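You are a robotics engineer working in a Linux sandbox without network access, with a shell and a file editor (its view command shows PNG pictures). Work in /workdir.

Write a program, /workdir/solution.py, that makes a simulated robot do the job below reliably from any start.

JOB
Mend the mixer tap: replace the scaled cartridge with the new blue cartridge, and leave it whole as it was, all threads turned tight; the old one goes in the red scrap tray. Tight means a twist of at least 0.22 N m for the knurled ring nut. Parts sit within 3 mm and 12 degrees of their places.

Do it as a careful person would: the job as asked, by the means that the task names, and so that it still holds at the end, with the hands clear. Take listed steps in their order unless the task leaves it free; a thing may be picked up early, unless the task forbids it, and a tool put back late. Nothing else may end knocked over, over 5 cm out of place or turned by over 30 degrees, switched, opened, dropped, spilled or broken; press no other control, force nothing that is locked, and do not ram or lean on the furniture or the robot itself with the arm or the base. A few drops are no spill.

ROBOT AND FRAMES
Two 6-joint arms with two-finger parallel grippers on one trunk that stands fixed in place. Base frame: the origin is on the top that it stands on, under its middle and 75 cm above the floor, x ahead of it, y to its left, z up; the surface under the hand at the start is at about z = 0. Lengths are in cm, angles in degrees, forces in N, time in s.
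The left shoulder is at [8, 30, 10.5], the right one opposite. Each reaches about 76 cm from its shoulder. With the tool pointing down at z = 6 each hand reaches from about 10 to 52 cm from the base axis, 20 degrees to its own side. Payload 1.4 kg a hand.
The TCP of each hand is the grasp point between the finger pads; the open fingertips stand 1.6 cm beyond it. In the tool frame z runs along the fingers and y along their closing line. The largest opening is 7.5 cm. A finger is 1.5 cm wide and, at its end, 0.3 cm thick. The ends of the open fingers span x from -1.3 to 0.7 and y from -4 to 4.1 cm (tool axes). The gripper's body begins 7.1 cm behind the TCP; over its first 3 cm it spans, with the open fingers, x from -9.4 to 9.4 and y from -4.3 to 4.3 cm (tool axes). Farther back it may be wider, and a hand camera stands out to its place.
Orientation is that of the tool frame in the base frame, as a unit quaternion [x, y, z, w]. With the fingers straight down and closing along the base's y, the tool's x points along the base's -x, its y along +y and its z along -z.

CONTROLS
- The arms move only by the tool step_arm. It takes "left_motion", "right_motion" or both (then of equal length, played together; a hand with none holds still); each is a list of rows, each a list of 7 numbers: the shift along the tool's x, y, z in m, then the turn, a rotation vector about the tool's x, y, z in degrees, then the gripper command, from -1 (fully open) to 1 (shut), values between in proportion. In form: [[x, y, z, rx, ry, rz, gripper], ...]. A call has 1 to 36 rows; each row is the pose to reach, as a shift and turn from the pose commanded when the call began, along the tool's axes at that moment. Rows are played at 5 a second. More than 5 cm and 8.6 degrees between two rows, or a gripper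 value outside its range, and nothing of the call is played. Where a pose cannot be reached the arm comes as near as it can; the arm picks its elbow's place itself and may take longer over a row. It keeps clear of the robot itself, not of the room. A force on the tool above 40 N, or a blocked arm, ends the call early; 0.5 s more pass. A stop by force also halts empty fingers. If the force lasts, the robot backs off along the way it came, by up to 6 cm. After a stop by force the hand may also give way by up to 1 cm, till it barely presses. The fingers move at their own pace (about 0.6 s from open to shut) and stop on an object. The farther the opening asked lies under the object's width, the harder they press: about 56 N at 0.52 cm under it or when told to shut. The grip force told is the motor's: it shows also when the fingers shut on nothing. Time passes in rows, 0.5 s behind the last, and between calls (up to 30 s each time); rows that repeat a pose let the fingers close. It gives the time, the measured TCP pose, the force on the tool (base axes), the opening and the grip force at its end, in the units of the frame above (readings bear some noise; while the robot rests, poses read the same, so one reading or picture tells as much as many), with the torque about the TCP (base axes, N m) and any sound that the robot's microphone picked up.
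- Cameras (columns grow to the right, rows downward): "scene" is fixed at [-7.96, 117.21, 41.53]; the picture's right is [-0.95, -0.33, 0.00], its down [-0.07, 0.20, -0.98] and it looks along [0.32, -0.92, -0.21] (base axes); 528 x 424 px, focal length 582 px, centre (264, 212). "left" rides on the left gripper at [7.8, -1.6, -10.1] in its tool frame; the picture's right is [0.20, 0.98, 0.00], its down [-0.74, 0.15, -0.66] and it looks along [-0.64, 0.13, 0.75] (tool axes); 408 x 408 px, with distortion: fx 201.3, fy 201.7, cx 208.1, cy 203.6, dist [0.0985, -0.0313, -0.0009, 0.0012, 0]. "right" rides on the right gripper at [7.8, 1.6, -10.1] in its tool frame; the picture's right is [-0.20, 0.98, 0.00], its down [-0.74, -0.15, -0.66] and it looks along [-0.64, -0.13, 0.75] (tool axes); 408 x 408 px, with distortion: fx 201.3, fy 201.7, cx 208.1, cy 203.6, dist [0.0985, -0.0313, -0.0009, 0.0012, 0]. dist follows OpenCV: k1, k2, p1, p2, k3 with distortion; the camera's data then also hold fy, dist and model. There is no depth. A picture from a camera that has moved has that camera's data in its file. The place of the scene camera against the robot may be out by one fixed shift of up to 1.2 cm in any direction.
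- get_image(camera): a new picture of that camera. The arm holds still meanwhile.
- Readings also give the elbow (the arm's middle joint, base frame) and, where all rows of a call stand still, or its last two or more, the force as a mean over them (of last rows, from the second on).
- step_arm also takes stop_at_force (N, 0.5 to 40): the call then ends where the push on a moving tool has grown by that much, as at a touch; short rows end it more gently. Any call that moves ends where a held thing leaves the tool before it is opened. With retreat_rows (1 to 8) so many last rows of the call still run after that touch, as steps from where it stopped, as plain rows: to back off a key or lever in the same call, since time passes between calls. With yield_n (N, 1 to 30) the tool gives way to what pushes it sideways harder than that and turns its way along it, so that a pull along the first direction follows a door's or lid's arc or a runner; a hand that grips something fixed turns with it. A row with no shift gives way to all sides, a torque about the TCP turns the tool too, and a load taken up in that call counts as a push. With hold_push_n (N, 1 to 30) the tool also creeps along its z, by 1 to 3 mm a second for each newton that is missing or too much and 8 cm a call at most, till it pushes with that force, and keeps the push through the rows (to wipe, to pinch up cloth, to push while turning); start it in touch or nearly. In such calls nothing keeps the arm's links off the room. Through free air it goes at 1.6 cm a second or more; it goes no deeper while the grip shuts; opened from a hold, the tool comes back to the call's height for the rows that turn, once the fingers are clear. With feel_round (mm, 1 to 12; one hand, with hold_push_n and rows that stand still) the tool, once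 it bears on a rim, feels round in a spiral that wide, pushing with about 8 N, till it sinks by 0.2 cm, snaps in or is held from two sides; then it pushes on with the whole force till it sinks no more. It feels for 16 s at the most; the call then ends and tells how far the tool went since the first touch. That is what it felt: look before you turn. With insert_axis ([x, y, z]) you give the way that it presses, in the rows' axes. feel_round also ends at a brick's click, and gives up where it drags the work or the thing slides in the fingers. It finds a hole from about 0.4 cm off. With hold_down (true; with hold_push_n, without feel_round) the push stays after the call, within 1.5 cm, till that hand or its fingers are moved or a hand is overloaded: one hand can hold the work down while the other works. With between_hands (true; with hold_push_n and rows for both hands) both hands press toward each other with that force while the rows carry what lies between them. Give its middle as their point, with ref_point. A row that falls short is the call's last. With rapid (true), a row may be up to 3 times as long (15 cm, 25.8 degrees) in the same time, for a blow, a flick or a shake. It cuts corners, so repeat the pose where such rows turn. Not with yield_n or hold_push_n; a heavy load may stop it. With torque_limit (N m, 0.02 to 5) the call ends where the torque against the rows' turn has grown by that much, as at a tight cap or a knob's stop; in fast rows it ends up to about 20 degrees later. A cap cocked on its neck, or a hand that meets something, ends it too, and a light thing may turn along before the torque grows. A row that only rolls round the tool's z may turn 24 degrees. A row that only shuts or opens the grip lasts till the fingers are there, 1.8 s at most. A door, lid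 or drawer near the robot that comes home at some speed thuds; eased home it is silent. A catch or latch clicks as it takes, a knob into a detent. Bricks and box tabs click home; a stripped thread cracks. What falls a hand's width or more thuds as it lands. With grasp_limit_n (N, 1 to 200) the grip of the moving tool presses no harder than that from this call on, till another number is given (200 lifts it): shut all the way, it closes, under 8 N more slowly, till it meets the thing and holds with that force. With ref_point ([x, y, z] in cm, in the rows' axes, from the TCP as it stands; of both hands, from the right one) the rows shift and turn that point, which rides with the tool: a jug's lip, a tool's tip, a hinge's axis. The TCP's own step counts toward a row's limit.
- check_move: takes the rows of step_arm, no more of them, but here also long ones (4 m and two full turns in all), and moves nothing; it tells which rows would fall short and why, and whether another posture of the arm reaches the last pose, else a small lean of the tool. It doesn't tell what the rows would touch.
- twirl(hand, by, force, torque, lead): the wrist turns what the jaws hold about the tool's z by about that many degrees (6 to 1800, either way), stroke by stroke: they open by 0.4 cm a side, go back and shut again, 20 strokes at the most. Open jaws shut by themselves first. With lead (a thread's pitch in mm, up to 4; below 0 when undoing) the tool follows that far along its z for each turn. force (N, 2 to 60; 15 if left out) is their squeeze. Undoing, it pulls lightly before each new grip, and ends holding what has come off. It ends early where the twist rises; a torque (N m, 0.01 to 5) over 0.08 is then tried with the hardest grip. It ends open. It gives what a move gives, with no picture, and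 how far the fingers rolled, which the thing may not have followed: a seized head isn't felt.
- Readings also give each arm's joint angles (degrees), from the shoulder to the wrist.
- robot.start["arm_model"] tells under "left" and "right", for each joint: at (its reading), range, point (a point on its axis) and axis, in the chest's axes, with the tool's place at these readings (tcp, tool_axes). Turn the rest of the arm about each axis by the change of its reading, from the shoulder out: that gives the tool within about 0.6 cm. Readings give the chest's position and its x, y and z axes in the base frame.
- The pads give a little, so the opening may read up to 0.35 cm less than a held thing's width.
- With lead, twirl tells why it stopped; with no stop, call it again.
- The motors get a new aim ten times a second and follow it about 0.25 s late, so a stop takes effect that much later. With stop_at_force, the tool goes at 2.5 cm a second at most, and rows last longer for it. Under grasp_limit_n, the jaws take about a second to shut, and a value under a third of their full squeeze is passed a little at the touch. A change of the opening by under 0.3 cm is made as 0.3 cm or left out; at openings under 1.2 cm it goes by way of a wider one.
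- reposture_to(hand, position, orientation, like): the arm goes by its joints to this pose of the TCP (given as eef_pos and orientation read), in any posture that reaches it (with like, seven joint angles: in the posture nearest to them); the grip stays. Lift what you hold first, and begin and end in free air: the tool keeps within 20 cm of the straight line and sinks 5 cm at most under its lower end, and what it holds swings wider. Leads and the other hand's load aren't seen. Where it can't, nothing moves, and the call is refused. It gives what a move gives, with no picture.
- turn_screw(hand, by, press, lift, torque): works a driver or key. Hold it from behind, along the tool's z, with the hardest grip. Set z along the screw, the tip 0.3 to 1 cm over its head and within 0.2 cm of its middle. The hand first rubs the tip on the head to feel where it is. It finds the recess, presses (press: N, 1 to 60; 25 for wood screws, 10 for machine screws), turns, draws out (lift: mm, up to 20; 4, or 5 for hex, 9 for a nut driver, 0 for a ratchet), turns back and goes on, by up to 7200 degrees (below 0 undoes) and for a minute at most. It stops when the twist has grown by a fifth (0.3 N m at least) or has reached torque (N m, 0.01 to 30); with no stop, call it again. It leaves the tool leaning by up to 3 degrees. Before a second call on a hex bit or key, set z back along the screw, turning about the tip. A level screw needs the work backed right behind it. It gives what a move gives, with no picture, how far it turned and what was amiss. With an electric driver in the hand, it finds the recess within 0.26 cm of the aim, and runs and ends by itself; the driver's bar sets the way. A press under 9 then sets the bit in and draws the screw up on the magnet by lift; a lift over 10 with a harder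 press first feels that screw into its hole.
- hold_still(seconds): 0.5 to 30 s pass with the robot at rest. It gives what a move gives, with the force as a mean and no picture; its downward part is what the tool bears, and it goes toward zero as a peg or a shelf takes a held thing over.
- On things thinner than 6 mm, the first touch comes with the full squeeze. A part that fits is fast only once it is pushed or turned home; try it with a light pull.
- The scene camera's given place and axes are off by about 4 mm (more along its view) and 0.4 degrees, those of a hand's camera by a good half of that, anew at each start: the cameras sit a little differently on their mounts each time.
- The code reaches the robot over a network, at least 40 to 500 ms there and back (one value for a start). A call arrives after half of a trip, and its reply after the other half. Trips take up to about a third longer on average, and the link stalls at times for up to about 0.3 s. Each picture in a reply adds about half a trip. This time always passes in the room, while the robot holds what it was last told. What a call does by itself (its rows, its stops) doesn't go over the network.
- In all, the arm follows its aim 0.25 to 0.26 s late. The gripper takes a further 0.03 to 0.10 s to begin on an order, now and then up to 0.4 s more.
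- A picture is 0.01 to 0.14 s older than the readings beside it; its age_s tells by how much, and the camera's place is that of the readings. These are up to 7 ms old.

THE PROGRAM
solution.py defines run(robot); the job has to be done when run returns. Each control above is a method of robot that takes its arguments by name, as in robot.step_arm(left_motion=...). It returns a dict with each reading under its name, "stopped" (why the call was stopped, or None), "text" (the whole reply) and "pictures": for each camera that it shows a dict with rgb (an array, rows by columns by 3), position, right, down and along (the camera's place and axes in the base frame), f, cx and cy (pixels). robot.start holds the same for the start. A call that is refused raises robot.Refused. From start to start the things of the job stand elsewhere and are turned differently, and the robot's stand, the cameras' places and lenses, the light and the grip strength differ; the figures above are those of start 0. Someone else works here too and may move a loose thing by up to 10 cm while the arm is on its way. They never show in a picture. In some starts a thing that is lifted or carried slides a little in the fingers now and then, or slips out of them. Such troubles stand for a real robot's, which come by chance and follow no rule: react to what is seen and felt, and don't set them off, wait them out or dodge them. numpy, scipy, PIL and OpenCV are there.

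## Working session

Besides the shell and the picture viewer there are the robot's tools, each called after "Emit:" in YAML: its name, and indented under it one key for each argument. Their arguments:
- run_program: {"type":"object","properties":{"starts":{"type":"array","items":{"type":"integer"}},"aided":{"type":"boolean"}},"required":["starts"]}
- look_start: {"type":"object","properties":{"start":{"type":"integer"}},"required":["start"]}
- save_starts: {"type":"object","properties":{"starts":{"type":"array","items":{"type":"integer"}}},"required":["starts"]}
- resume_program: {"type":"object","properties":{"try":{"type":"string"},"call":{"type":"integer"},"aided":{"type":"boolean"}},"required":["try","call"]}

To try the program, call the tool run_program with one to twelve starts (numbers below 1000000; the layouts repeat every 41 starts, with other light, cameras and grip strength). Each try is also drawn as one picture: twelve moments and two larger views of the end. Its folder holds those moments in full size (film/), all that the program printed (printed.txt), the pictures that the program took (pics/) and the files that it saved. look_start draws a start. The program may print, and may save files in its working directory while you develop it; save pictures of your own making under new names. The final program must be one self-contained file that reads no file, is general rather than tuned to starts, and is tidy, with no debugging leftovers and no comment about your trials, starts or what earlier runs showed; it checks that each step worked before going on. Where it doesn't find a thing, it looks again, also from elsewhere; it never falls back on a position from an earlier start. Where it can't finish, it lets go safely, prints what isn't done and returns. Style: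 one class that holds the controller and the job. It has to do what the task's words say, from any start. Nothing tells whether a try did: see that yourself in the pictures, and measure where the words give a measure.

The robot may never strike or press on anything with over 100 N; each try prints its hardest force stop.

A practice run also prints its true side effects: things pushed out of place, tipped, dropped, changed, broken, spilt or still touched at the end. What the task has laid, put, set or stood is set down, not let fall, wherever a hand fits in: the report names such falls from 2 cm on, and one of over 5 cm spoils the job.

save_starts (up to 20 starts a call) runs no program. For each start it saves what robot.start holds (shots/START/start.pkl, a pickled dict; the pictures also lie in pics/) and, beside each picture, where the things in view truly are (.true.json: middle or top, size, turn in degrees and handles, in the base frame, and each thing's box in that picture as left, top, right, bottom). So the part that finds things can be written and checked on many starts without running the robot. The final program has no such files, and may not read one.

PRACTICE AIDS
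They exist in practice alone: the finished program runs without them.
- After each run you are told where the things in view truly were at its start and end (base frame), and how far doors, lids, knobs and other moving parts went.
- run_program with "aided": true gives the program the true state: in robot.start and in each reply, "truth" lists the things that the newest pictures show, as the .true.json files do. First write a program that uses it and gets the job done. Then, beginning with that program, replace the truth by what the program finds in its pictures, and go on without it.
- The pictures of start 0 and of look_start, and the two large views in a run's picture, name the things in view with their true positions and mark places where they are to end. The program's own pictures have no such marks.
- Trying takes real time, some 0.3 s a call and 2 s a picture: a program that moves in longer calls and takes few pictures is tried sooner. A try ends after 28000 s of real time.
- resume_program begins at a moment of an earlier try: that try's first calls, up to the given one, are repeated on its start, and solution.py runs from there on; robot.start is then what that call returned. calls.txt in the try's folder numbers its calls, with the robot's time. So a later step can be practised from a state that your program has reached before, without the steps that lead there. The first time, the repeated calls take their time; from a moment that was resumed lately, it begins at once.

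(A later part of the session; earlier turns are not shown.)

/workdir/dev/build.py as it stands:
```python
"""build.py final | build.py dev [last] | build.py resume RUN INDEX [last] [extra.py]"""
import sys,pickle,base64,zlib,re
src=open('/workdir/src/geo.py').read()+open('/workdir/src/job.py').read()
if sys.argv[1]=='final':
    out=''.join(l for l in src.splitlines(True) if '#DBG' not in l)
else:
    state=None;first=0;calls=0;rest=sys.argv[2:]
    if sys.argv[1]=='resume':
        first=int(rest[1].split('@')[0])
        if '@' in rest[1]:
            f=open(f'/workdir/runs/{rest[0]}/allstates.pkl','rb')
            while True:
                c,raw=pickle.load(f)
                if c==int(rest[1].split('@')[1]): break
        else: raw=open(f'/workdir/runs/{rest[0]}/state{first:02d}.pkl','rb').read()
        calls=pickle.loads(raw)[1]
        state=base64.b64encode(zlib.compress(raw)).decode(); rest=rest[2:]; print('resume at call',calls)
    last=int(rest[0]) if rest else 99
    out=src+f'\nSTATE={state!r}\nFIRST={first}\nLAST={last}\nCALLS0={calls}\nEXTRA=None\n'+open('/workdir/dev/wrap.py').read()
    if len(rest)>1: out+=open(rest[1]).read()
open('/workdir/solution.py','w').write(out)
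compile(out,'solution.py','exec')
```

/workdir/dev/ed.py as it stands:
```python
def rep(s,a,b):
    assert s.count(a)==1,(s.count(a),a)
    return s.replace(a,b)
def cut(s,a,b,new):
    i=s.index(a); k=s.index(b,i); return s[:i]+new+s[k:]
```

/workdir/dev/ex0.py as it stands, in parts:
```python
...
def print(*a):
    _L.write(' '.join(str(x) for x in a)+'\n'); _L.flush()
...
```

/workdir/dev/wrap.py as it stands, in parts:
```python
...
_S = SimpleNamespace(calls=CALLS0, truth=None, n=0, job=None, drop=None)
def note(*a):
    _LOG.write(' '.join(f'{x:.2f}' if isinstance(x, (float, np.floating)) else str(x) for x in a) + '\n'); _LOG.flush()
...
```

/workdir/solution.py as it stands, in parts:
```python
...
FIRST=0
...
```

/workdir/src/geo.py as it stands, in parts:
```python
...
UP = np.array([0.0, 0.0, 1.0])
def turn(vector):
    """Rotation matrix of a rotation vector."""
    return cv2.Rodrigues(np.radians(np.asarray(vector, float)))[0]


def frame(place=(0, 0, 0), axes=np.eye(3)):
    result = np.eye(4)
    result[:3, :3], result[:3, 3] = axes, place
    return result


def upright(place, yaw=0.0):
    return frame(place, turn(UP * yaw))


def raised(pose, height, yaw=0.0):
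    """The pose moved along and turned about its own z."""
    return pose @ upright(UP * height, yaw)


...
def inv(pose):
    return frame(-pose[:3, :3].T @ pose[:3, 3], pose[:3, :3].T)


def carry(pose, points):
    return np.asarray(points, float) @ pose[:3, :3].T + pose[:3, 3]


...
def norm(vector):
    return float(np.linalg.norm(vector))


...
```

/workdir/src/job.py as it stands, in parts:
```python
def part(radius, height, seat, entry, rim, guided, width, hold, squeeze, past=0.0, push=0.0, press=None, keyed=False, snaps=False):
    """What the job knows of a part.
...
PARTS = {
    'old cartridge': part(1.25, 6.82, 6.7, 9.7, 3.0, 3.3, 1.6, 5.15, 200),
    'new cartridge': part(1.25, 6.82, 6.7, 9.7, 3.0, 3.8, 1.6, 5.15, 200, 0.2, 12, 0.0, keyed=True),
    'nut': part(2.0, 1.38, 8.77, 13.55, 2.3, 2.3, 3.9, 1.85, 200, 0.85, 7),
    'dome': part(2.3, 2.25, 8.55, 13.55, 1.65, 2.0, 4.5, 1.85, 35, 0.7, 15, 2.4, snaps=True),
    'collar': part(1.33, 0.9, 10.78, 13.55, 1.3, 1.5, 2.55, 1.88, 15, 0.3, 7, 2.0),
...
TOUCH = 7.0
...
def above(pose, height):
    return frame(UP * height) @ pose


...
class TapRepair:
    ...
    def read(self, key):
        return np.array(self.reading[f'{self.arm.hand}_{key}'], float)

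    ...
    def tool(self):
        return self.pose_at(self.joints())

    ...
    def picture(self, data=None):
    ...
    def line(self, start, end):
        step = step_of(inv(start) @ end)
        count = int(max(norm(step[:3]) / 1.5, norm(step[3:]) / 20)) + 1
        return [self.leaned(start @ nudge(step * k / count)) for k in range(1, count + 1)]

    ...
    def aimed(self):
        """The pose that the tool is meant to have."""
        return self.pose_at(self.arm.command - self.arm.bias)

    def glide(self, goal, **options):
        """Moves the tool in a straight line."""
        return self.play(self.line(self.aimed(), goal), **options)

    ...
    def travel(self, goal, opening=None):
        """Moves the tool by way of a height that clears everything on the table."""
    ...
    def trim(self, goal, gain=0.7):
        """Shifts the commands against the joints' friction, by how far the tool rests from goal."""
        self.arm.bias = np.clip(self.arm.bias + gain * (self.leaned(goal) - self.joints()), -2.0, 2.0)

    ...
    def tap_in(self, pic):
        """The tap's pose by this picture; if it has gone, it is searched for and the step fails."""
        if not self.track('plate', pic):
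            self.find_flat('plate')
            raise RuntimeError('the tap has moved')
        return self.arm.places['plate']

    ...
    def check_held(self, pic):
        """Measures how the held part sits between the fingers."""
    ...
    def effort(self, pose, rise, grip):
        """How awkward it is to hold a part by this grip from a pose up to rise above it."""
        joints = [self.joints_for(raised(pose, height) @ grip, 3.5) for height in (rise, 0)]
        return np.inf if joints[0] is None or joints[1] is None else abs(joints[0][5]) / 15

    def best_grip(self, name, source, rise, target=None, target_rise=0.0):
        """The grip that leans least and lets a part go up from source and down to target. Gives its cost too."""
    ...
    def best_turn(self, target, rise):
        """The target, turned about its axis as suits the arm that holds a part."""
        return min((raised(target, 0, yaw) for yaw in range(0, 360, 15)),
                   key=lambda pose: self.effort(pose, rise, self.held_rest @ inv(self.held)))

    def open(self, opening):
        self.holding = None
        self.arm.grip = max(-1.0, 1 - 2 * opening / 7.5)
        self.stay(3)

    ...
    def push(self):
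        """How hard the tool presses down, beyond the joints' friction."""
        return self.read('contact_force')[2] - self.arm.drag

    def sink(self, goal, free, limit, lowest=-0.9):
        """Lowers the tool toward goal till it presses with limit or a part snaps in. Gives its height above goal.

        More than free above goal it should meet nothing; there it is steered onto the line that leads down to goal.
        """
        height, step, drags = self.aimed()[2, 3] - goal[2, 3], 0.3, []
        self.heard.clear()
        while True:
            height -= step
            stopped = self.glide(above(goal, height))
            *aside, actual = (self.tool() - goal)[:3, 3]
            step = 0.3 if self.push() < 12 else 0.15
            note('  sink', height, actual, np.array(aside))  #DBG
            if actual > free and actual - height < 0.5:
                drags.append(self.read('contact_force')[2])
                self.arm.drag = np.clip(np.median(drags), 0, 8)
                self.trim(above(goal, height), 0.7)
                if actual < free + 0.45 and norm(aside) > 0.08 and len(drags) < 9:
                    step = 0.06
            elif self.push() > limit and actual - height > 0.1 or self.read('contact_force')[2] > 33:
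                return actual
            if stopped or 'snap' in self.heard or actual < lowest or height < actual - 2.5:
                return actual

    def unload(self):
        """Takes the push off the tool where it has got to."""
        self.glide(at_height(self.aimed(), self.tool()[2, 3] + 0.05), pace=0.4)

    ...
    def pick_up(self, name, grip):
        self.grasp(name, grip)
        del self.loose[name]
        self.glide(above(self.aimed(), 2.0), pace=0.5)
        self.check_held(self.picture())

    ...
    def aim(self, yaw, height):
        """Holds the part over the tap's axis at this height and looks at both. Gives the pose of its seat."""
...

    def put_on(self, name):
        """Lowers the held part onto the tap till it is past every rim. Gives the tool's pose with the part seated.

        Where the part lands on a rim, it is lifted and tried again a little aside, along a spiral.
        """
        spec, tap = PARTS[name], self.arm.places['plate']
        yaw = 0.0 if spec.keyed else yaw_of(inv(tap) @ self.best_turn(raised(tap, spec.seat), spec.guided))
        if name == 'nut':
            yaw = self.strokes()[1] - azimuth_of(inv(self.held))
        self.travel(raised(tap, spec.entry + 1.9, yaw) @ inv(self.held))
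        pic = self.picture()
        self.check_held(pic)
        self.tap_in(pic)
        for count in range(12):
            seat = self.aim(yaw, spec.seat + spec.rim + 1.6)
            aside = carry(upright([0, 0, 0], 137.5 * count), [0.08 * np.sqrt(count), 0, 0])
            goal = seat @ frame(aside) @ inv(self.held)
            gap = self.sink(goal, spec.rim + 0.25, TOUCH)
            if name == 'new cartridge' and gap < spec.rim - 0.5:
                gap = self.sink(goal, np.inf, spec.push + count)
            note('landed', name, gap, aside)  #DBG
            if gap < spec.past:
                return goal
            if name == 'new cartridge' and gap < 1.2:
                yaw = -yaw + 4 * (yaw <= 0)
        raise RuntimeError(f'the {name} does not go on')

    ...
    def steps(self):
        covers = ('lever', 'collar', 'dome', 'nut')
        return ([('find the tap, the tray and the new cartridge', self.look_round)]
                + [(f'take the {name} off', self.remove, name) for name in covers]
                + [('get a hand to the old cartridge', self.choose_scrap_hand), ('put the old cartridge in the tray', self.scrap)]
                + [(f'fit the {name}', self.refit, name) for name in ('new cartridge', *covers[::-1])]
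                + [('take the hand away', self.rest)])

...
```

```bash
cd /workdir && awk '/===== 9 /,/===== 10 /' runs/026_start94/log.txt | awk '/^aim/{c++} c>=1 && c<=4' | grep -vE 'fit[0-9]' | cut -c1-170 | head -120
```

```text
aim [ 0.   -0.19 -0.14 -0.6   0.29  0.11]
    #500 t791.4 n2 l [31.34 16.56 13.64] err [-0.06 -0.06 -0.07] [0.2 0.5 0.2] F [2.3, -1.3, 1.0] T [-0.01, 0.09, 0.0] w 4.54 31.70  
  sink 2.85 2.78 [-0.06 -0.06]
    #501 t792.4 n2 l [31.34 16.56 13.34] err [-0.04 -0.   -0.12] [-0.1 -0.   0.3] F [5.0, -3.0, 1.4] T [-0.01, 0.0, 0.04] w 4.54 32.10  
  sink 2.55 2.43 [-0.04 -0.  ]
    #502 t793.5 n2 l [31.34 16.56 13.04] err [-0.02 -0.02  0.05] [-0.2  0.   0.2] F [4.4, -2.8, 1.0] T [-0.02, 0.04, 0.06] w 4.54 32.20  
  sink 2.25 2.30 [-0.02 -0.02]
    #503 t794.5 n2 l [31.34 16.56 12.74] err [-0.03  0.04 -0.05] [-0.1  0.   0.1] F [3.7, -1.5, 0.2] T [-0.01, 0.05, 0.05] w 4.54 32.30  
  sink 1.95 1.91 [-0.03  0.04]
    #504 t795.5 n2 l [31.34 16.56 12.44] err [ 0.07 -0.03  0.07] [-0.2 -0.1  0.1] F [2.4, -0.9, 1.6] T [-0.02, 0.06, 0.05] w 4.54 31.40  
  sink 1.65 1.73 [ 0.07 -0.03]
    #505 t796.5 n2 l [31.34 16.56 12.14] err [0.   0.03 0.22] [-0.2 -0.1  0.1] F [2.0, -1.6, 5.9] T [-0.11, -0.1, 0.03] w 4.54 31.10  
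  sink 1.35 1.58 [0.   0.03]
    #506 t797.5 n2 l [31.34 16.56 11.84] err [-0.04  0.03  0.41] [-0.3 -0.2  0.1] F [3.8, -2.0, 12.0] T [-0.1, 0.06, 0.04] w 4.54 31.70  
  sink 1.05 1.47 [-0.04  0.03]
landed dome 1.47 [0. 0. 0.]
    #507 t799.1 n5 l [31.35 16.57 14.04] err [ 0.16 -0.1   0.02] [-0.3 -0.4 -0.1] F [-3.9, 3.9, -2.4] T [-0.08, -0.01, 0.03] w 4.54 31.40  
    #508 t800.1 n2 l [31.35 16.57 14.04] err [ 0.09 -0.09  0.02] [-0.2 -0.3 -0.1] F [3.4, -0.6, 1.4] T [-0.08, 0.02, 0.04] w 4.54 31.80  
      truth dome.cove [31.2, 16.1, 13.0] y-92 t2
held dome [ 0.05  0.01 -0.09 -0.1  -1.37 -0.08] support 0.77 88
track plate [ 0.08 -0.08  0.08 -0.09 -0.05 -0.27] support 0.84 221
aim [-0.03  0.19  0.07  1.54 -0.81  0.16]
    #510 t801.5 n2 l [31.32 16.49 13.74] err [ 0.05  0.02 -0.01] [-0.1 -0.5  0.1] F [-4.1, 2.7, -2.0] T [-0.07, 0.01, 0.03] w 4.54 31.60  
  sink 3.03 3.03 [0.05 0.02]
    #511 t802.5 n2 l [31.32 16.49 13.44] err [ 0.06 -0.03  0.17] [-0.  -0.1  0. ] F [0.3, 0.0, 2.3] T [-0.07, -0.01, 0.06] w 4.54 31.50  
  sink 2.73 2.91 [ 0.06 -0.03]
    #512 t803.5 n2 l [31.32 16.49 13.14] err [-0.15  0.08  0.02] [ 0.2  0.3 -0.1] F [-0.1, -0.8, 1.0] T [0.01, 0.03, 0.03] w 4.54 31.70  
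  sink 2.43 2.45 [-0.15  0.08]
    #513 t804.5 n2 l [31.32 16.49 12.84] err [-0.07  0.03  0.04] [ 0.2  0.3 -0.1] F [-0.3, -0.2, 2.0] T [0.02, 0.06, 0.03] w 4.54 31.70  
  sink 2.13 2.17 [-0.07  0.03]
    #514 t805.6 n2 l [31.32 16.49 12.54] err [0.03 0.02 0.03] [0.2 0.2 0. ] F [-0.2, 0.1, 1.7] T [0.02, 0.05, 0.06] w 4.54 31.60  
  sink 1.83 1.86 [0.03 0.02]
    #515 t806.6 n2 l [31.32 16.49 12.24] err [-0.04  0.05  0.12] [ 0.4  0.4 -0.1] F [1.7, -1.0, 5.4] T [-0.09, -0.05, 0.07] w 4.54 31.70  
  sink 1.53 1.65 [-0.04  0.05]
    #516 t807.6 n2 l [31.32 16.49 11.94] err [-0.08  0.04  0.29] [ 0.2  0.2 -0.1] F [4.5, -2.4, 11.4] T [-0.1, -0.02, 0.1] w 4.54 31.50  
  sink 1.23 1.52 [-0.08  0.04]
landed dome 1.52 [-0.06  0.05  0.  ]
    #517 t809.2 n5 l [31.27 16.43 13.96] err [ 0.16 -0.14 -0.13] [-0.1  0.  -0.2] F [-3.2, 2.7, -1.7] T [-0.07, -0.02, 0.01] w 4.54 30.90  
    #518 t810.2 n2 l [31.27 16.43 13.96] err [ 0.15 -0.12 -0.1 ] [-0.1 -0.1 -0.1] F [5.0, -2.3, 1.9] T [-0.07, 0.0, 0.0] w 4.54 31.60  
    #519 t811.2 n2 l [31.27 16.43 13.96] err [-0.01  0.03 -0.14] [-0.1  0.1 -0.2] F [4.6, -2.6, 0.5] T [-0.1, 0.0, -0.02] w 4.54 31.40  
      truth dome.cove [31.0, 16.1, 12.7] y-94 t4
held dome [ 0.01  0.01  0.   -0.04 -2.11 -0.08] support 0.84 88
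track plate [-0.07  0.04  0.12 -0.21  0.05  0.03] support 0.88 211
aim [-0.01 -0.01 -0.2   1.89 -1.11 -0.15]
    #521 t812.6 n2 l [31.2  16.45 13.66] err [ 0.03  0.07 -0.  ] [-0.1 -0.3 -0.2] F [0.9, 0.4, 1.3] T [-0.05, 0.0, -0.01] w 4.54 31.90  
  sink 2.91 2.91 [0.03 0.07]
    #522 t813.6 n2 l [31.2  16.45 13.36] err [-0.1   0.15  0.07] [ 0.2  0.3 -0.1] F [-0.4, 1.5, 0.8] T [0.0, -0.03, -0.02] w 4.54 31.60  
  sink 2.61 2.68 [-0.1   0.15]
    #523 t814.6 n2 l [31.2  16.45 13.06] err [-0.1   0.07  0.13] [ 0.2  0.4 -0.1] F [-0.2, 0.4, 1.3] T [-0.02, 0.06, -0.05] w 4.54 32.20  
  sink 2.31 2.45 [-0.1   0.07]
    #524 t815.6 n2 l [31.2  16.45 12.76] err [-0.06  0.01 -0.06] [ 0.3  0.3 -0. ] F [3.2, -0.8, 1.1] T [0.0, 0.02, -0.04] w 4.54 31.90  
  sink 2.01 1.95 [-0.06  0.01]
    #525 t816.8 n2 l [31.2  16.45 12.46] err [-0.02  0.01  0.02] [ 0.1  0.2 -0. ] F [2.7, -0.6, 1.9] T [-0.01, 0.06, -0.01] w 4.54 31.70  
  sink 1.71 1.73 [-0.02  0.01]
    #526 t817.7 n2 l [31.2  16.45 12.16] err [-0.03  0.01  0.05] [ 0.1 -0.  -0. ] F [4.0, -3.4, 5.6] T [-0.04, 0.01, -0.03] w 4.54 31.50  
  sink 1.41 1.46 [-0.03  0.01]
    #527 t818.7 n2 l [31.2  16.45 11.86] err [-0.    0.    0.27] [-0.  -0.4 -0. ] F [4.9, -2.6, 10.2] T [-0.08, -0.1, 0.01] w 4.54 31.50  
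  sink 1.11 1.38 [-0.  0.]
landed dome 1.38 [ 0.01 -0.11  0.  ]
    #528 t820.4 n5 l [31.33 16.46 14.  ] err [ 0.07 -0.11 -0.12] [-0.2 -0.6 -0.1] F [-4.6, 2.6, -2.3] T [-0.02, -0.03, 0.03] w 4.54 31.70  
    #529 t821.4 n2 l [31.33 16.46 14.  ] err [ 0.1   0.03 -0.03] [ 0.  -0.3  0.2] F [-4.8, 3.0, -3.8] T [-0.03, -0.06, -0.04] w 4.54 30.70  
      truth dome.cove [31.2, 16.0, 12.9] y-94 t4
held dome [ 0.01 -0.   -0.01 -0.07 -1.64 -0.07] support 0.81 86
track plate [-0.09  0.    0.06 -0.25 -0.03  0.27] support 0.84 218
aim [ 0.06  0.16 -0.01  1.75 -0.61  0.  ]
    #531 t822.7 n2 l [31.42 16.46 13.7 ] err [ 0.07  0.03 -0.03] [-0.  -0.6 -0. ] F [-4.5, 1.9, -2.6] T [0.02, -0.05, 0.03] w 4.54 31.30  
  sink 3.01 2.99 [0.07 0.03]
    #532 t823.7 n2 l [31.42 16.46 13.4 ] err [0.07 0.04 0.05] [0.2 0.  0.1] F [-0.8, 0.6, 0.8] T [-0.04, -0.04, -0.01] w 4.54 31.40  
  sink 2.71 2.76 [0.07 0.04]
    #533 t824.7 n2 l [31.42 16.46 13.1 ] err [-0.14  0.13  0.06] [0.5 0.5 0.1] F [0.7, -0.6, 0.6] T [0.07, 0.0, 0.01] w 4.54 31.10  
  sink 2.41 2.47 [-0.14  0.13]
    #534 t825.8 n2 l [31.42 16.46 12.8 ] err [-0.03  0.1  -0.08] [0.2 0.3 0.1] F [4.4, -3.2, 2.3] T [0.03, -0.03, 0.01] w 4.54 31.10  
  sink 2.11 2.03 [-0.03  0.1 ]
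    #535 t826.8 n2 l [31.42 16.46 12.74] err [ 0.    0.05 -0.03] [0.1 0.2 0.1] F [4.7, -1.8, 1.6] T [0.07, -0.02, 0.05] w 4.54 31.10  
  sink 2.05 2.02 [0.   0.05]
    #536 t827.8 n2 l [31.42 16.46 12.44] err [ 0.05 -0.02  0.06] [0.1 0.1 0.1] F [2.3, -2.0, 1.4] T [0.05, 0.02, 0.02] w 4.54 31.50  
  sink 1.75 1.81 [ 0.05 -0.02]
    #537 t828.8 n2 l [31.42 16.46 12.14] err [ 0.03 -0.06  0.23] [-0.2 -0.2 -0. ] F [6.3, -2.9, 7.9] T [0.0, 0.15, 0.03] w 4.54 30.60  
  sink 1.45 1.68 [ 0.03 -0.06]
landed dome 1.68 [0.08 0.11 0.  ]
    #538 t830.0 n3 l [31.33 16.55 13.93] err [ 0.11 -0.13 -0.2 ] [-0.2 -0.4 -0. ] F [-0.6, 0.3, -2.7] T [0.03, -0.01, 0.01] w 4.54 32.00  
    #539 t831.0 n2 l [31.33 16.55 13.93] err [ 0.08 -0.03 -0.01] [-0.2 -0.2  0.1] F [0.8, -0.6, -2.9] T [0.01, -0.04, 0.01] w 4.54 31.30  
      truth dome.cove [31.2, 16.1, 12.8] y-94 t1
held dome [ 0.01 -0.   -0.01 -0.08  0.29 -0.06] support 0.78 87
track plate [ 0.08 -0.02  0.14 -0.29 -0.1  -0.12] support 0.87 214
```

```bash
cd /workdir && python3 - <<'EOF'
import glob,re,collections
for name in ('new cartridge','nut','dome','collar','lever'):
    c=[]
    for r in sorted(glob.glob('runs/02[0-6]_*')):
        try: t=open(r+'/log.txt').read()
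        except: continue
        if r.split('/')[1][:3] in('024','025'): continue
        n=len(re.findall('^landed '+name,t,re.M))
        if n: c.append(n)
    print(name,c)
EOF
ls runs | cut -c1-3 | uniq -c | tail -14
```

```text
new cartridge [1, 1, 1, 1, 1, 1, 1, 1, 1, 1, 2, 1, 1, 1, 1, 2, 1, 1, 1, 1, 1, 1, 1, 1, 1]
nut [1, 1, 1, 1, 2, 1, 1, 1, 2, 1, 2, 1, 2, 1, 1, 1, 1, 1, 1, 1, 1, 1, 1]
dome [1, 4, 1, 1, 2, 1, 4, 1, 2, 2, 1, 1, 9, 1, 1, 2, 1, 16, 1, 1, 1, 3, 1]
collar [1, 1, 1, 1, 1, 1, 1, 1, 1, 1, 1, 1, 1, 1, 1, 1, 1, 1, 1, 1, 2, 1, 1]
lever [1, 7, 1, 1, 1, 1, 1, 1, 1, 4, 1, 1, 1, 1, 1, 1, 1, 1, 1, 1, 5, 1, 1]
      1 013
      1 014
      1 015
      1 016
      4 017
     12 018
      4 019
      1 020
      4 021
      1 022
     12 023
      6 024
      8 025
     12 026
```

```bash
cd /workdir && cat > /tmp/e3.py <<'EOF'
import sys; sys.path.insert(0,'/workdir/dev')
from ed import *
s=open('/workdir/src/job.py').read()
s=rep(s,"""        \"\"\"The target, turned about its axis as suits the arm that holds a part.\"\"\"
        return min((raised(target, 0, yaw) for yaw in range(0, 360, 15)),
                   key=lambda pose: self.effort(pose, rise, self.held_rest @ inv(self.held)))
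""","""        \"\"\"The target, turned about its axis if that suits the arm that holds a part much better.\"\"\"
        grip = self.held_rest @ inv(self.held)
        yaw = min(range(0, 360, 15), key=lambda each: self.effort(raised(target, 0, each), rise, grip) + 3 * bool(each))
        return raised(target, 0, yaw)
""")
s=rep(s,"""    def put_on(self, name):
""","""    def feel_in(self, goal, gap):
        \"\"\"Slides the held part round on a rim in a widening spiral, pressing lightly, and follows where it sinks.

        Gives the goal, shifted to below where the tool has got to, and the tool's height above it.
        \"\"\"
        angle, there = 60, goal
        while angle < 1000 and gap > PARTS[self.holding].past:
            there = frame(turn(UP * angle) @ [0.1 + angle / 4000, 0, 0]) @ goal
            stopped = self.glide(above(there, gap - 0.3))
            before, gap = gap, (self.tool() - goal)[2, 3]
            note('  feel', angle, gap, (self.tool() - goal)[:2, 3], self.read('contact_force'))  #DBG
            angle += 1000 if stopped else 60 * (before - gap < 0.1)
        return there, gap

    def put_on(self, name):
""")
s=rep(s,"""                gap = self.sink(goal, np.inf, spec.push + count)
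""","""                gap = self.sink(goal, np.inf, spec.push + count)
            elif spec.snaps:
                goal, gap = self.feel_in(goal, gap)
""")
open('/workdir/src/job.py','w').write(s)
EOF
python3 /tmp/e3.py && cat > dev/x5.py <<'EOF'

def EXTRA(job):
    name = job.steps()[FIRST][2]; spec = PARTS[name]; self = job
    self.pick_up(name, self.best_grip(name, self.loose[name], 3.5, raised(self.arm.places['plate'], spec.seat), spec.guided)[1])
    tap = self.arm.places['plate']; yaw = 0.0
    self.travel(raised(tap, spec.entry + 1.9, yaw) @ inv(self.held))
    pic = self.picture(); self.check_held(pic); self.tap_in(pic)
    for count in range(12):
        self.first_held = self.held
        seat = self.aim(yaw, spec.seat + spec.rim + 1.6)
        aside = carry(upright([0, 0, 0], 137.5 * count), [0.08 * np.sqrt(count), 0, 0])
        goal = seat @ frame(aside) @ inv(self.held)
        g0 = self.sink(goal, spec.rim + 0.25, TOUCH, spec.past); c = _S.calls
        goal, gap = self.feel_in(goal, g0)
        self.picture()
        note('landed', name, g0, gap, aside, _S.calls - c)
        print(count, round(g0, 2), round(gap, 2), _S.calls - c, end=' | ')
        self.glide(above(self.aimed(), 1.5), pace=0.25)
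EOF
python3 dev/build.py resume 026_start94 9 99 dev/x5.py
```

```text
resume at call 484
```

Emit:
resume_program:
  try: "026_start94"
  call: 484
  aided: true

```text
start 94: the program ran to its end; ended at 1093 s after 315 calls; force stops 0; side effects: mx dome is still touched; picture: runs/027_start94/film.png
truly, at the start (base frame, cm): mixer tap middle [29.3, 16.1, 4.9], turned -92.0 degrees; blue cartridge middle [38.8, 38.6, 4.5], turned -92.0 degrees; dome cover middle [31.0, 16.0, 9.6], turned -92.0 degrees; mixer lever middle [28.2, 16.1, 13.2], turned -92.0 degrees; red scrap tray top [26.8, -7.8, 0.4], turned -66.0 degrees; spare parts board middle [32.2, 44.8, 0.6], turned -92.0 degrees; mixer tap leaflet middle [54.3, 7.8, 13.3], turned -86.0 degrees; red scrap tray middle [26.8, -7.8, 1.1], turned -66.0 degrees
truly, at the end (base frame, cm): mixer tap middle [29.3, 16.1, 4.9], turned -92.0 degrees; blue cartridge middle [30.9, 16.1, 10.1], turned -94.0 degrees; dome cover middle [31.2, 16.0, 11.4], turned -99.0 degrees; scaled cartridge middle [25.7, -5.6, 3.8], turned -125.0 degrees; red scrap tray top [26.8, -7.8, 0.4], turned -66.0 degrees; mixer tap leaflet middle [54.3, 7.8, 13.3], turned -86.0 degrees; red scrap tray middle [26.8, -7.8, 1.1], turned -66.0 degrees; spare parts board middle [32.3, 44.8, 0.6], turned -92.0 degrees
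0 1.6 0.62 12 | 1 1.59 1.11 18 | 2 1.38 0.67 12 | 3 0.42 0.42 1 | 4 1.58 1.56 17 | 5 0.61 0.61 1 | 6 1.53 1.56 17 | 7 0.92 0.79 17 | 8 1.71 0.44 14 | 9 1.64 1.55 17 | 10 1.52 1.52 17 | 11 1.5 0.68 13 |
```

```bash
cd /workdir && grep -E 'truth|^held|^aim|^landed|feel' runs/027_start94/log.txt | cut -c1-120 | head -210
```

```text
      truth mixer.tap [29.3, 16.1, 4.9] y-92 t0; blue.cart [30.9, 16.1, 10.1] y-94 t0; colla.ring [22.8, 37.8, 1.6] y-32
      truth dome.cove [26.8, 45.8, 3.6] y-22 t2; parts.boar [32.3, 44.8, 0.6] y-92 t0
held dome [-0.   -0.02 -0.04 -0.05  0.31  0.08] support 0.83 87
      truth ring.nut [31.0, 16.1, 9.5] y-14 t0; dome.cove [31.0, 15.9, 16.5] y-92 t3; scale.cart [25.7, -5.6, 3.8] y-125
held dome [ 0.05 -0.   -0.1  -0.29 -0.86 -0.02] support 0.86 88
      truth dome.cove [30.9, 16.1, 12.8] y-92 t1
held dome [-0.03 -0.    0.06  0.07  0.4   0.03] support 0.75 88
aim [ 0.03 -0.15 -0.08 -0.47  0.35  0.28]
  feel 60 1.55 [-0.02  0.06] [ 2.7 -2.7  8.6]
  feel 120 1.52 [-0.06  0.06] [ 3.3 -2.2  8.9]
  feel 180 1.43 [-0.13 -0.09] [ 2.5 -0.3  5.6]
  feel 240 1.32 [-0.07 -0.19] [-2.1  1.5  3.2]
  feel 240 1.31 [-0.08 -0.19] [ 4.1 -1.3  9.9]
  feel 300 1.28 [ 0.   -0.15] [-3.5  1.9  2. ]
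  feel 360 1.10 [ 0.08 -0.05] [-0.3  0.1  1.7]
  feel 360 0.99 [ 0.09 -0.04] [-0.5 -0.8  2.3]
  feel 360 0.86 [ 0.1  -0.05] [0.1 0.3 2.4]
  feel 360 0.73 [ 0.08 -0.06] [0.4 0.2 0.6]
  feel 360 0.62 [ 0.09 -0.05] [-1.1 -0.8  1.6]
      truth dome.cove [31.0, 16.1, 10.3] y-93 t4
landed dome 1.60 0.62 [0. 0. 0.] 12
      truth dome.cove [31.2, 16.0, 12.8] y-94 t4
held dome [ 0.05  0.02 -0.05 -0.06 -2.52 -0.13] support 0.77 88
aim [ 0.01  0.1  -0.11  2.4  -1.56 -0.09]
  feel 60 1.60 [0.02 0.1 ] [ 6.1 -2.9 12.9]
  feel 120 1.58 [-0.01  0.1 ] [ 5.6 -3.7 12.7]
  feel 180 1.54 [-0.07  0.01] [ 5.4 -3.3 13.3]
  feel 240 1.51 [-0.08 -0.03] [ 0.8  2.1 10.8]
  feel 300 1.51 [-0.06 -0.02] [-0.7  1.8 11.2]
  feel 360 1.49 [0.   0.08] [-1.7  0.8 11.8]
  feel 420 1.48 [0.02 0.13] [ 4.4 -2.5 13.4]
  feel 480 1.45 [-0.03  0.12] [ 5.7 -2.8 16.2]
  feel 540 1.47 [-0.1 -0. ] [ 5.9 -1.  13.2]
  feel 600 1.45 [-0.12 -0.04] [-0.3  4.   8.8]
  feel 660 1.45 [-0.09 -0.03] [-1.7  2.3  8.1]
  feel 720 1.43 [0.01 0.09] [-2.2  1.   7.5]
  feel 780 1.41 [-0.04  0.12] [ 5.1 -3.4 11.5]
  feel 840 1.25 [-0.08  0.07] [ 4.1 -2.8 10.6]
  feel 840 1.17 [-0.08  0.08] [ 4.1 -2.9 12.1]
  feel 900 1.14 [-0.18 -0.11] [ 3.1 -1.  11.7]
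  feel 960 1.11 [-0.16 -0.16] [-1.1  2.3  8.8]
      truth dome.cove [31.0, 16.1, 11.0] y-96 t6
landed dome 1.59 1.11 [-0.06  0.05  0.  ] 18
      truth dome.cove [31.3, 15.9, 13.0] y-96 t6
held dome [-0.04 -0.02 -0.16  0.12 -5.41  0.36] support 0.79 86
aim [ 0.23  0.3   0.16  5.14 -2.55 -0.34]
      truth dome.cove [31.1, 16.1, 12.8] y-96 t2
held dome [0.01 0.   0.02 0.   0.83 0.02] support 0.71 87
aim [-0.02  0.1  -0.08  1.12 -0.41 -0.12]
  feel 60 1.35 [0.09 0.04] [ 2.4 -1.9 11.2]
  feel 120 1.34 [0.09 0.04] [ 5.9 -4.9 14.2]
  feel 180 1.33 [ 0.06 -0.07] [ 6.3 -2.4 13.8]
  feel 240 1.31 [ 0.06 -0.11] [-1.1  1.4  8.8]
  feel 300 1.30 [ 0.09 -0.12] [-1.5  0.6  8.8]
  feel 360 1.27 [ 0.16 -0.05] [-1.9 -0.1  8.8]
  feel 420 1.26 [ 0.17 -0.02] [ 4.6 -4.6 13.5]
  feel 480 1.25 [ 0.15 -0.01] [ 6.2 -5.1 15.3]
  feel 540 1.27 [ 0.07 -0.16] [ 6.8 -2.8 15.9]
  feel 600 0.99 [ 0.08 -0.22] [1.  0.6 3.1]
  feel 600 0.67 [ 0.08 -0.21] [ 0.3 -0.8  2.6]
      truth dome.cove [31.0, 16.0, 10.3] y-96 t4
landed dome 1.38 0.67 [ 0.01 -0.11  0.  ] 12
      truth dome.cove [31.0, 16.0, 12.8] y-96 t5
held dome [-0.01  0.02  0.02 -0.11 -1.08 -0.29] support 0.67 86
aim [ 0.1   0.05 -0.1   2.77 -1.51  0.48]
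      truth dome.cove [31.1, 16.0, 10.1] y-97 t2
landed dome 0.42 0.42 [0.08 0.11 0.  ] 1
      truth dome.cove [31.1, 16.0, 12.8] y-97 t5
held dome [ 0.02 -0.01 -0.03 -0.01 -0.77  0.  ] support 0.74 86
aim [ 0.03  0.1  -0.05  3.35 -2.   -0.24]
  feel 60 1.58 [0.03 0.1 ] [ 4.3 -2.4 10.5]
  feel 120 1.58 [-0.01  0.1 ] [ 5.7 -2.9 12.2]
  feel 180 1.59 [-0.07  0.04] [ 5.1 -1.2 10.2]
  feel 240 1.58 [-0.1  0. ] [-1.3  2.2  6.9]
  feel 300 1.58 [-0.06  0.03] [-2.9  2.   4.9]
  feel 360 1.59 [-0.01  0.11] [-2.2  1.4  5. ]
  feel 420 1.59 [-0.04  0.16] [ 6.  -3.3 10.3]
  feel 480 1.59 [-0.07  0.14] [ 7.7 -4.1 12.1]
  feel 540 1.58 [-0.17  0.01] [ 6.1 -2.6 12.5]
  feel 600 1.56 [-0.17 -0.02] [-2.   2.8  5.5]
  feel 660 1.57 [-0.15 -0.02] [-3.4  2.3  5. ]
  feel 720 1.57 [-0.08  0.13] [-4.1  1.   3.6]
  feel 780 1.57 [-0.09  0.17] [ 4.9 -4.1 10.4]
  feel 840 1.55 [-0.13  0.16] [ 6.  -5.3 12.1]
  feel 900 1.55 [-0.22 -0.01] [ 3.4 -1.  11.2]
  feel 960 1.56 [-0.22 -0.05] [-1.7  2.8  5.8]
      truth dome.cove [30.9, 16.4, 11.3] y-97 t2
landed dome 1.58 1.56 [-0.16 -0.03  0.  ] 17
      truth dome.cove [31.0, 16.1, 12.8] y-96 t5
held dome [-0.    0.   -0.01 -0.02 -0.31 -0.05] support 0.72 86
aim [-0.07  0.03 -0.03  3.91 -1.57  0.44]
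      truth dome.cove [31.0, 16.1, 10.2] y-97 t1
landed dome 0.61 0.61 [ 0.15 -0.1   0.  ] 1
      truth dome.cove [31.1, 16.0, 12.8] y-97 t4
held dome [-0.01 -0.01 -0.01 -0.08 -0.12 -0.14] support 0.70 86
aim [ 0.03  0.04 -0.12  3.39 -1.57 -0.19]
  feel 60 1.56 [-0.12  0.12] [ 1.1 -0.7  8.2]
  feel 120 1.57 [-0.15  0.11] [ 6.3 -3.1 12.9]
  feel 180 1.60 [-0.16  0.05] [ 6.9 -2.1 12.1]
  feel 240 1.57 [-0.2  -0.03] [-0.3  2.   5.7]
  feel 300 1.57 [-0.16  0.01] [-2.7  1.   5.4]
  feel 360 1.59 [-0.1   0.11] [-1.8  0.7  4.4]
  feel 420 1.58 [-0.12  0.13] [ 3.8 -2.8  8.8]
  feel 480 1.58 [-0.19  0.12] [ 6.2 -3.4 12.8]
  feel 540 1.58 [-0.27  0.02] [ 7.  -3.2 12.9]
  feel 600 1.57 [-0.27 -0.04] [-0.8  4.4  6.5]
  feel 660 1.60 [-0.21 -0.  ] [-3.6  2.6  4.3]
  feel 720 1.57 [-0.15  0.11] [-4.1  1.7  3.3]
  feel 780 1.58 [-0.16  0.17] [ 5.8 -4.4  9.4]
  feel 840 1.56 [-0.23  0.13] [ 7.1 -5.3 11.4]
  feel 900 1.54 [-0.35  0.01] [4.5 0.2 9.9]
  feel 960 1.56 [-0.34 -0.04] [-2.1  3.3  5.3]
      truth dome.cove [31.0, 16.2, 11.3] y-98 t1
landed dome 1.53 1.56 [-0.05  0.19  0.  ] 17
      truth dome.cove [31.0, 16.1, 12.9] y-98 t4
held dome [-0.26  0.02  0.56 -0.03 -4.86 -0.91] support 0.60 86
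aim [ 0.08  0.23 -0.59  7.53 -3.7   0.44]
  feel 60 0.91 [0.09 0.07] [-3.3  0.5  6.3]
  feel 120 0.87 [0.04 0.05] [ 6.8 -4.4 12.8]
  feel 180 0.87 [ 0.03 -0.06] [ 1.2 -1.2  7.4]
  feel 240 0.87 [ 0.02 -0.1 ] [-2.4  2.4  6.1]
  feel 300 0.85 [ 0.05 -0.08] [-2.2  1.7  8.5]
  feel 360 0.85 [0.08 0.03] [-2.7  1.   7.5]
  feel 420 0.85 [0.09 0.07] [ 5.4 -5.3 12.6]
  feel 480 0.83 [0.07 0.05] [ 6.4 -3.9 14.7]
  feel 540 0.81 [ 0.01 -0.11] [ 6.5 -3.  15.8]
  feel 600 0.80 [ 0.04 -0.14] [ 0.   1.2 10.8]
  feel 660 0.81 [ 0.06 -0.14] [-2.1  2.1  7.7]
  feel 720 0.79 [ 0.14 -0.01] [-2.8  0.2  7.1]
  feel 780 0.77 [0.14 0.04] [ 4.6 -6.  13.7]
  feel 840 0.76 [ 0.08 -0.04] [ 2.9 -1.1 12.5]
  feel 900 0.78 [ 0.07 -0.14] [ 4.2 -2.5 11.8]
  feel 960 0.79 [ 0.08 -0.19] [ 2.4 -1.2  8.7]
      truth dome.cove [30.9, 16.1, 11.1] y-99 t4
landed dome 0.92 0.79 [-0.1  -0.19  0.  ] 17
      truth dome.cove [31.1, 16.0, 13.6] y-99 t10
held dome [ 0.21 -0.   -0.52 -0.01  2.28  0.03] support 0.77 86
aim [ 0.16  0.2   0.67  6.96 -3.61 -0.3 ]
      truth dome.cove [31.0, 16.1, 13.0] y-99 t8
held dome [ 0.    0.   -0.02  0.01 -0.19  0.02] support 0.78 86
aim [ 0.04  0.06  0.09  5.54 -2.8  -0.18]
  feel 60 1.60 [ 0.19 -0.05] [ 1.3 -0.2  4.4]
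  feel 60 1.56 [ 0.2  -0.03] [ 3.6 -2.6  9.8]
  feel 120 1.51 [ 0.15 -0.  ] [0.1 0.1 8.6]
  feel 180 1.49 [ 0.09 -0.1 ] [ 4.6 -2.   9.5]
  feel 240 1.47 [ 0.07 -0.15] [ 2.3 -2.1 10.2]
  feel 300 1.46 [ 0.11 -0.09] [-1.6  0.   7.8]
  feel 360 1.45 [ 0.16 -0.02] [-2.   0.   8.6]
  feel 420 1.28 [0.01 0.23] [ 0.1 -1.2  1.8]
  feel 420 1.11 [-0.01  0.2 ] [ 0.  -0.6  1.9]
  feel 420 1.00 [-0.01  0.2 ] [-3.4  2.   1.3]
  feel 420 0.99 [-0.02  0.2 ] [-0.6  0.2  2.9]
  feel 480 0.76 [-0.03  0.19] [ 1.5 -1.4  1.1]
  feel 480 0.44 [-0.02  0.18] [-0.9  0.4 -0.4]
      truth dome.cove [31.1, 16.1, 10.1] y-99 t4
landed dome 1.71 0.44 [0.21 0.08 0.  ] 14
      truth dome.cove [31.1, 16.1, 13.0] y-99 t2
held dome [-0.   -0.03 -0.12 -0.05  2.74  0.07] support 0.64 86
aim [ 0.04  0.12  0.1   3.97 -1.58  0.26]
  feel 60 1.59 [0.05 0.04] [ 7.1 -3.6 13.5]
  feel 120 1.59 [0.   0.08] [ 7.6 -3.2 14.8]
  feel 180 1.59 [-0.04 -0.03] [ 4.8 -1.8 13.6]
  feel 240 1.59 [-0.08 -0.08] [ 0.9  0.9 10.6]
  feel 300 1.59 [-0.02 -0.04] [-2.3  1.8  8.3]
  feel 360 1.56 [0.02 0.04] [-1.4  1.4  9.1]
  feel 420 1.56 [0.01 0.09] [ 6.3 -4.6 14.3]
  feel 480 1.55 [-0.02  0.09] [ 6.4 -2.5 15.2]
  feel 540 1.54 [-0.11 -0.06] [ 7.1 -2.3 15.7]
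  feel 600 1.54 [-0.11 -0.1 ] [0.5 2.4 9.7]
  feel 660 1.55 [-0.06 -0.07] [-1.5  2.3  6.8]
  feel 720 1.56 [0.02 0.05] [-2.3  1.   7.3]
  feel 780 1.53 [-0.02  0.1 ] [ 6.3 -4.4 13.4]
  feel 840 1.56 [-0.08  0.06] [ 6.8 -4.4 14.5]
  feel 900 1.55 [-0.23 -0.05] [ 7.1 -0.5 16.1]
  feel 960 1.55 [-0.22 -0.12] [0.6 2.2 9.5]
      truth dome.cove [31.0, 16.3, 11.3] y-100 t1
landed dome 1.64 1.55 [-0.22  0.09  0.  ] 17
      truth dome.cove [31.0, 16.2, 12.8] y-100 t4
held dome [ 0.01  0.02 -0.01  0.1  -0.07  0.09] support 0.67 86
aim [-0.1   0.05 -0.14  3.33 -1.86 -0.5 ]
  feel 60 1.54 [-0.11  0.11] [0.9 0.1 9.3]
  feel 120 1.55 [-0.14  0.09] [ 5.8 -3.6 12.5]
  feel 180 1.53 [-0.15  0.07] [ 5.9 -3.8 12.7]
  feel 240 1.52 [-0.14  0.04] [-1.9  1.4  7.1]
  feel 300 1.54 [-0.09  0.07] [-3.4  1.9  5.3]
  feel 360 1.55 [-0.04  0.14] [-0.7  0.   5.3]
  feel 420 1.52 [-0.05  0.16] [ 4.6 -5.  13. ]
  feel 480 1.50 [-0.08  0.19] [ 6.2 -5.1 14.3]
  feel 540 1.50 [-0.13  0.08] [ 0.7 -1.   9.5]
  feel 600 1.50 [-0.16  0.03] [-2.5  2.7  7.1]
  feel 660 1.54 [-0.12  0.01] [-3.1  2.9  5.6]
  feel 720 1.55 [-0.02  0.16] [-3.1  1.1  4.1]
  feel 780 1.54 [-0.04  0.25] [ 4.4 -5.3 10.5]
  feel 840 1.52 [-0.09  0.25] [ 6.4 -4.4 12.3]
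  feel 900 1.51 [-0.16  0.08] [ 6.1 -2.1 11.7]
  feel 960 1.52 [-0.15  0.03] [-0.5  3.1  6.8]
      truth dome.cove [30.7, 16.1, 11.2] y-99 t1
landed dome 1.52 1.52 [ 0.11 -0.23  0.  ] 17
      truth dome.cove [31.1, 16.0, 12.9] y-100 t5
held dome [ 0.01 -0.01 -0.02 -0.06  0.04 -0.09] support 0.65 86
aim [ 0.07  0.07 -0.02  3.48 -1.51 -0.19]
  feel 60 1.53 [-0.04  0.11] [ 1.9 -0.5  8.4]
  feel 120 1.53 [-0.07  0.09] [ 3.1 -1.6  9.4]
  feel 180 1.53 [-0.15 -0.05] [ 5.  -2.1  9.8]
  feel 240 1.52 [-0.17 -0.07] [0.  1.3 5.7]
  feel 300 1.52 [-0.15 -0.07] [-2.2  2.5  4.3]
  feel 360 1.54 [-0.09  0.07] [-3.3  1.8  4.5]
  feel 420 1.54 [-0.1   0.12] [ 6.9 -3.7 10.2]
  feel 480 1.55 [-0.12  0.08] [ 6.6 -3.5 11.8]
  feel 540 1.36 [-0.34  0.01] [-0.1  0.   2.1]
```

```bash
cd /workdir && cat > /tmp/e4.py <<'EOF'
import sys; sys.path.insert(0,'/workdir/dev')
from ed import *
s=open('/workdir/src/job.py').read()
s=cut(s,"    def feel_in(","    def put_on(","""    def off_axis(self):
        \"\"\"By how much the held part's underside is off the tap's axis in a new picture.\"\"\"
        pic = self.picture()
        tap = self.tap_in(pic)
        return tap[:3, :2] @ (inv(tap) @ pic.tool @ self.held)[:2, 3]

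""")
s=rep(s,"""            elif spec.snaps:
                goal, gap = self.feel_in(goal, gap)
""","")
s=cut(s,"    def sink(","    def unload(","""    def sink(self, goal, free, limit, lowest=-0.9, watch=None):
        \"\"\"Lowers the tool toward goal till it presses with limit or a part snaps in. Gives its height above goal.

        More than free above goal it should meet nothing; there it is steered onto the line that leads down to goal.
        watch, if given, tells how far it truly is from that line.
        \"\"\"
        height, step, drags = self.aimed()[2, 3] - goal[2, 3], 0.3, []
        self.heard.clear()
        while True:
            height -= step
            stopped = self.glide(above(goal, height))
            *aside, actual = (self.tool() - goal)[:3, 3]
            step = 0.3 if self.push() < 12 else 0.15
            note('  sink', height, actual, np.array(aside))  #DBG
            if actual > free and actual - height < 0.5:
                drags.append(self.read('contact_force')[2])
                self.arm.drag = np.clip(np.median(drags), 0, 8)
                self.trim(above(goal, height), 0.7)
                if watch:
                    seen = watch()[:2]
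                    note('  seen', seen)  #DBG
                    goal, aside = frame([*(aside - seen), 0]) @ goal, 1.4 * seen
                if actual < free + 0.45 and norm(aside) > 0.08 and len(drags) < 9:
                    step = 0.06
            elif self.push() > limit and actual - height > 0.1 or self.read('contact_force')[2] > 33:
                return actual
            if stopped or 'snap' in self.heard or actual < lowest or height < actual - 2.5:
                return actual

""")
open('/workdir/src/job.py','w').write(s)
EOF
python3 /tmp/e4.py && cat > dev/x5.py <<'EOF'

def EXTRA(job):
    name = job.steps()[FIRST][2]; spec = PARTS[name]; self = job
    self.pick_up(name, self.best_grip(name, self.loose[name], 3.5, raised(self.arm.places['plate'], spec.seat), spec.guided)[1])
    tap = self.arm.places['plate']; yaw = 0.0
    self.travel(raised(tap, spec.entry + 1.9, yaw) @ inv(self.held))
    pic = self.picture(); self.check_held(pic); self.tap_in(pic)
    for count in range(12):
        self.first_held = self.held
        seat = self.aim(yaw, spec.seat + spec.rim + 1.6)
        goal = seat @ inv(self.held); c = _S.calls
        gap = self.sink(goal, spec.rim + 0.25, TOUCH, spec.past + 0.2, self.off_axis)
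        note('landed', name, gap, self.off_axis(), _S.calls - c)
        print(count, round(gap, 2), _S.calls - c, end=' | ')
        self.glide(above(self.aimed(), 1.5), pace=0.25)
EOF
python3 dev/build.py resume 026_start94 9 99 dev/x5.py
```

```text
resume at call 484
```

Emit:
resume_program:
  try: "026_start94"
  call: 484
  aided: true

```text
start 94: the program ran to its end; ended at 983 s after 245 calls; force stops 0; side effects: mx dome is still touched; picture: runs/028_start94/film.png
truly, at the start (base frame, cm): mixer tap middle [29.3, 16.1, 4.9], turned -92.0 degrees; blue cartridge middle [38.8, 38.6, 4.5], turned -92.0 degrees; dome cover middle [31.0, 16.0, 9.6], turned -92.0 degrees; mixer lever middle [28.2, 16.1, 13.2], turned -92.0 degrees; red scrap tray top [26.8, -7.8, 0.4], turned -66.0 degrees; spare parts board middle [32.2, 44.8, 0.6], turned -92.0 degrees; mixer tap leaflet middle [54.3, 7.8, 13.3], turned -86.0 degrees; red scrap tray middle [26.8, -7.8, 1.1], turned -66.0 degrees
truly, at the end (base frame, cm): mixer tap middle [29.3, 16.1, 4.9], turned -92.0 degrees; blue cartridge middle [30.9, 16.1, 10.1], turned -94.0 degrees; knurled ring nut middle [31.0, 16.1, 9.5], turned -14.0 degrees; dome cover middle [31.3, 16.0, 11.5], turned -93.0 degrees; scaled cartridge middle [25.7, -5.6, 3.8], turned -125.0 degrees; red scrap tray top [26.8, -7.8, 0.4], turned -66.0 degrees; mixer tap leaflet middle [54.3, 7.8, 13.3], turned -86.0 degrees; red scrap tray middle [26.8, -7.8, 1.1], turned -66.0 degrees; spare parts board middle [32.3, 44.8, 0.6], turned -92.0 degrees
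0 0.78 12 | 1 0.78 18 | 2 0.88 13 | 3 0.74 13 | 4 0.72 12 | 5 0.87 13 | 6 0.59 15 | 7 0.89 17 | 8 0.66 16 | 9 0.61 18 | 10 0.89 13 | 11 0.68 20 |
```

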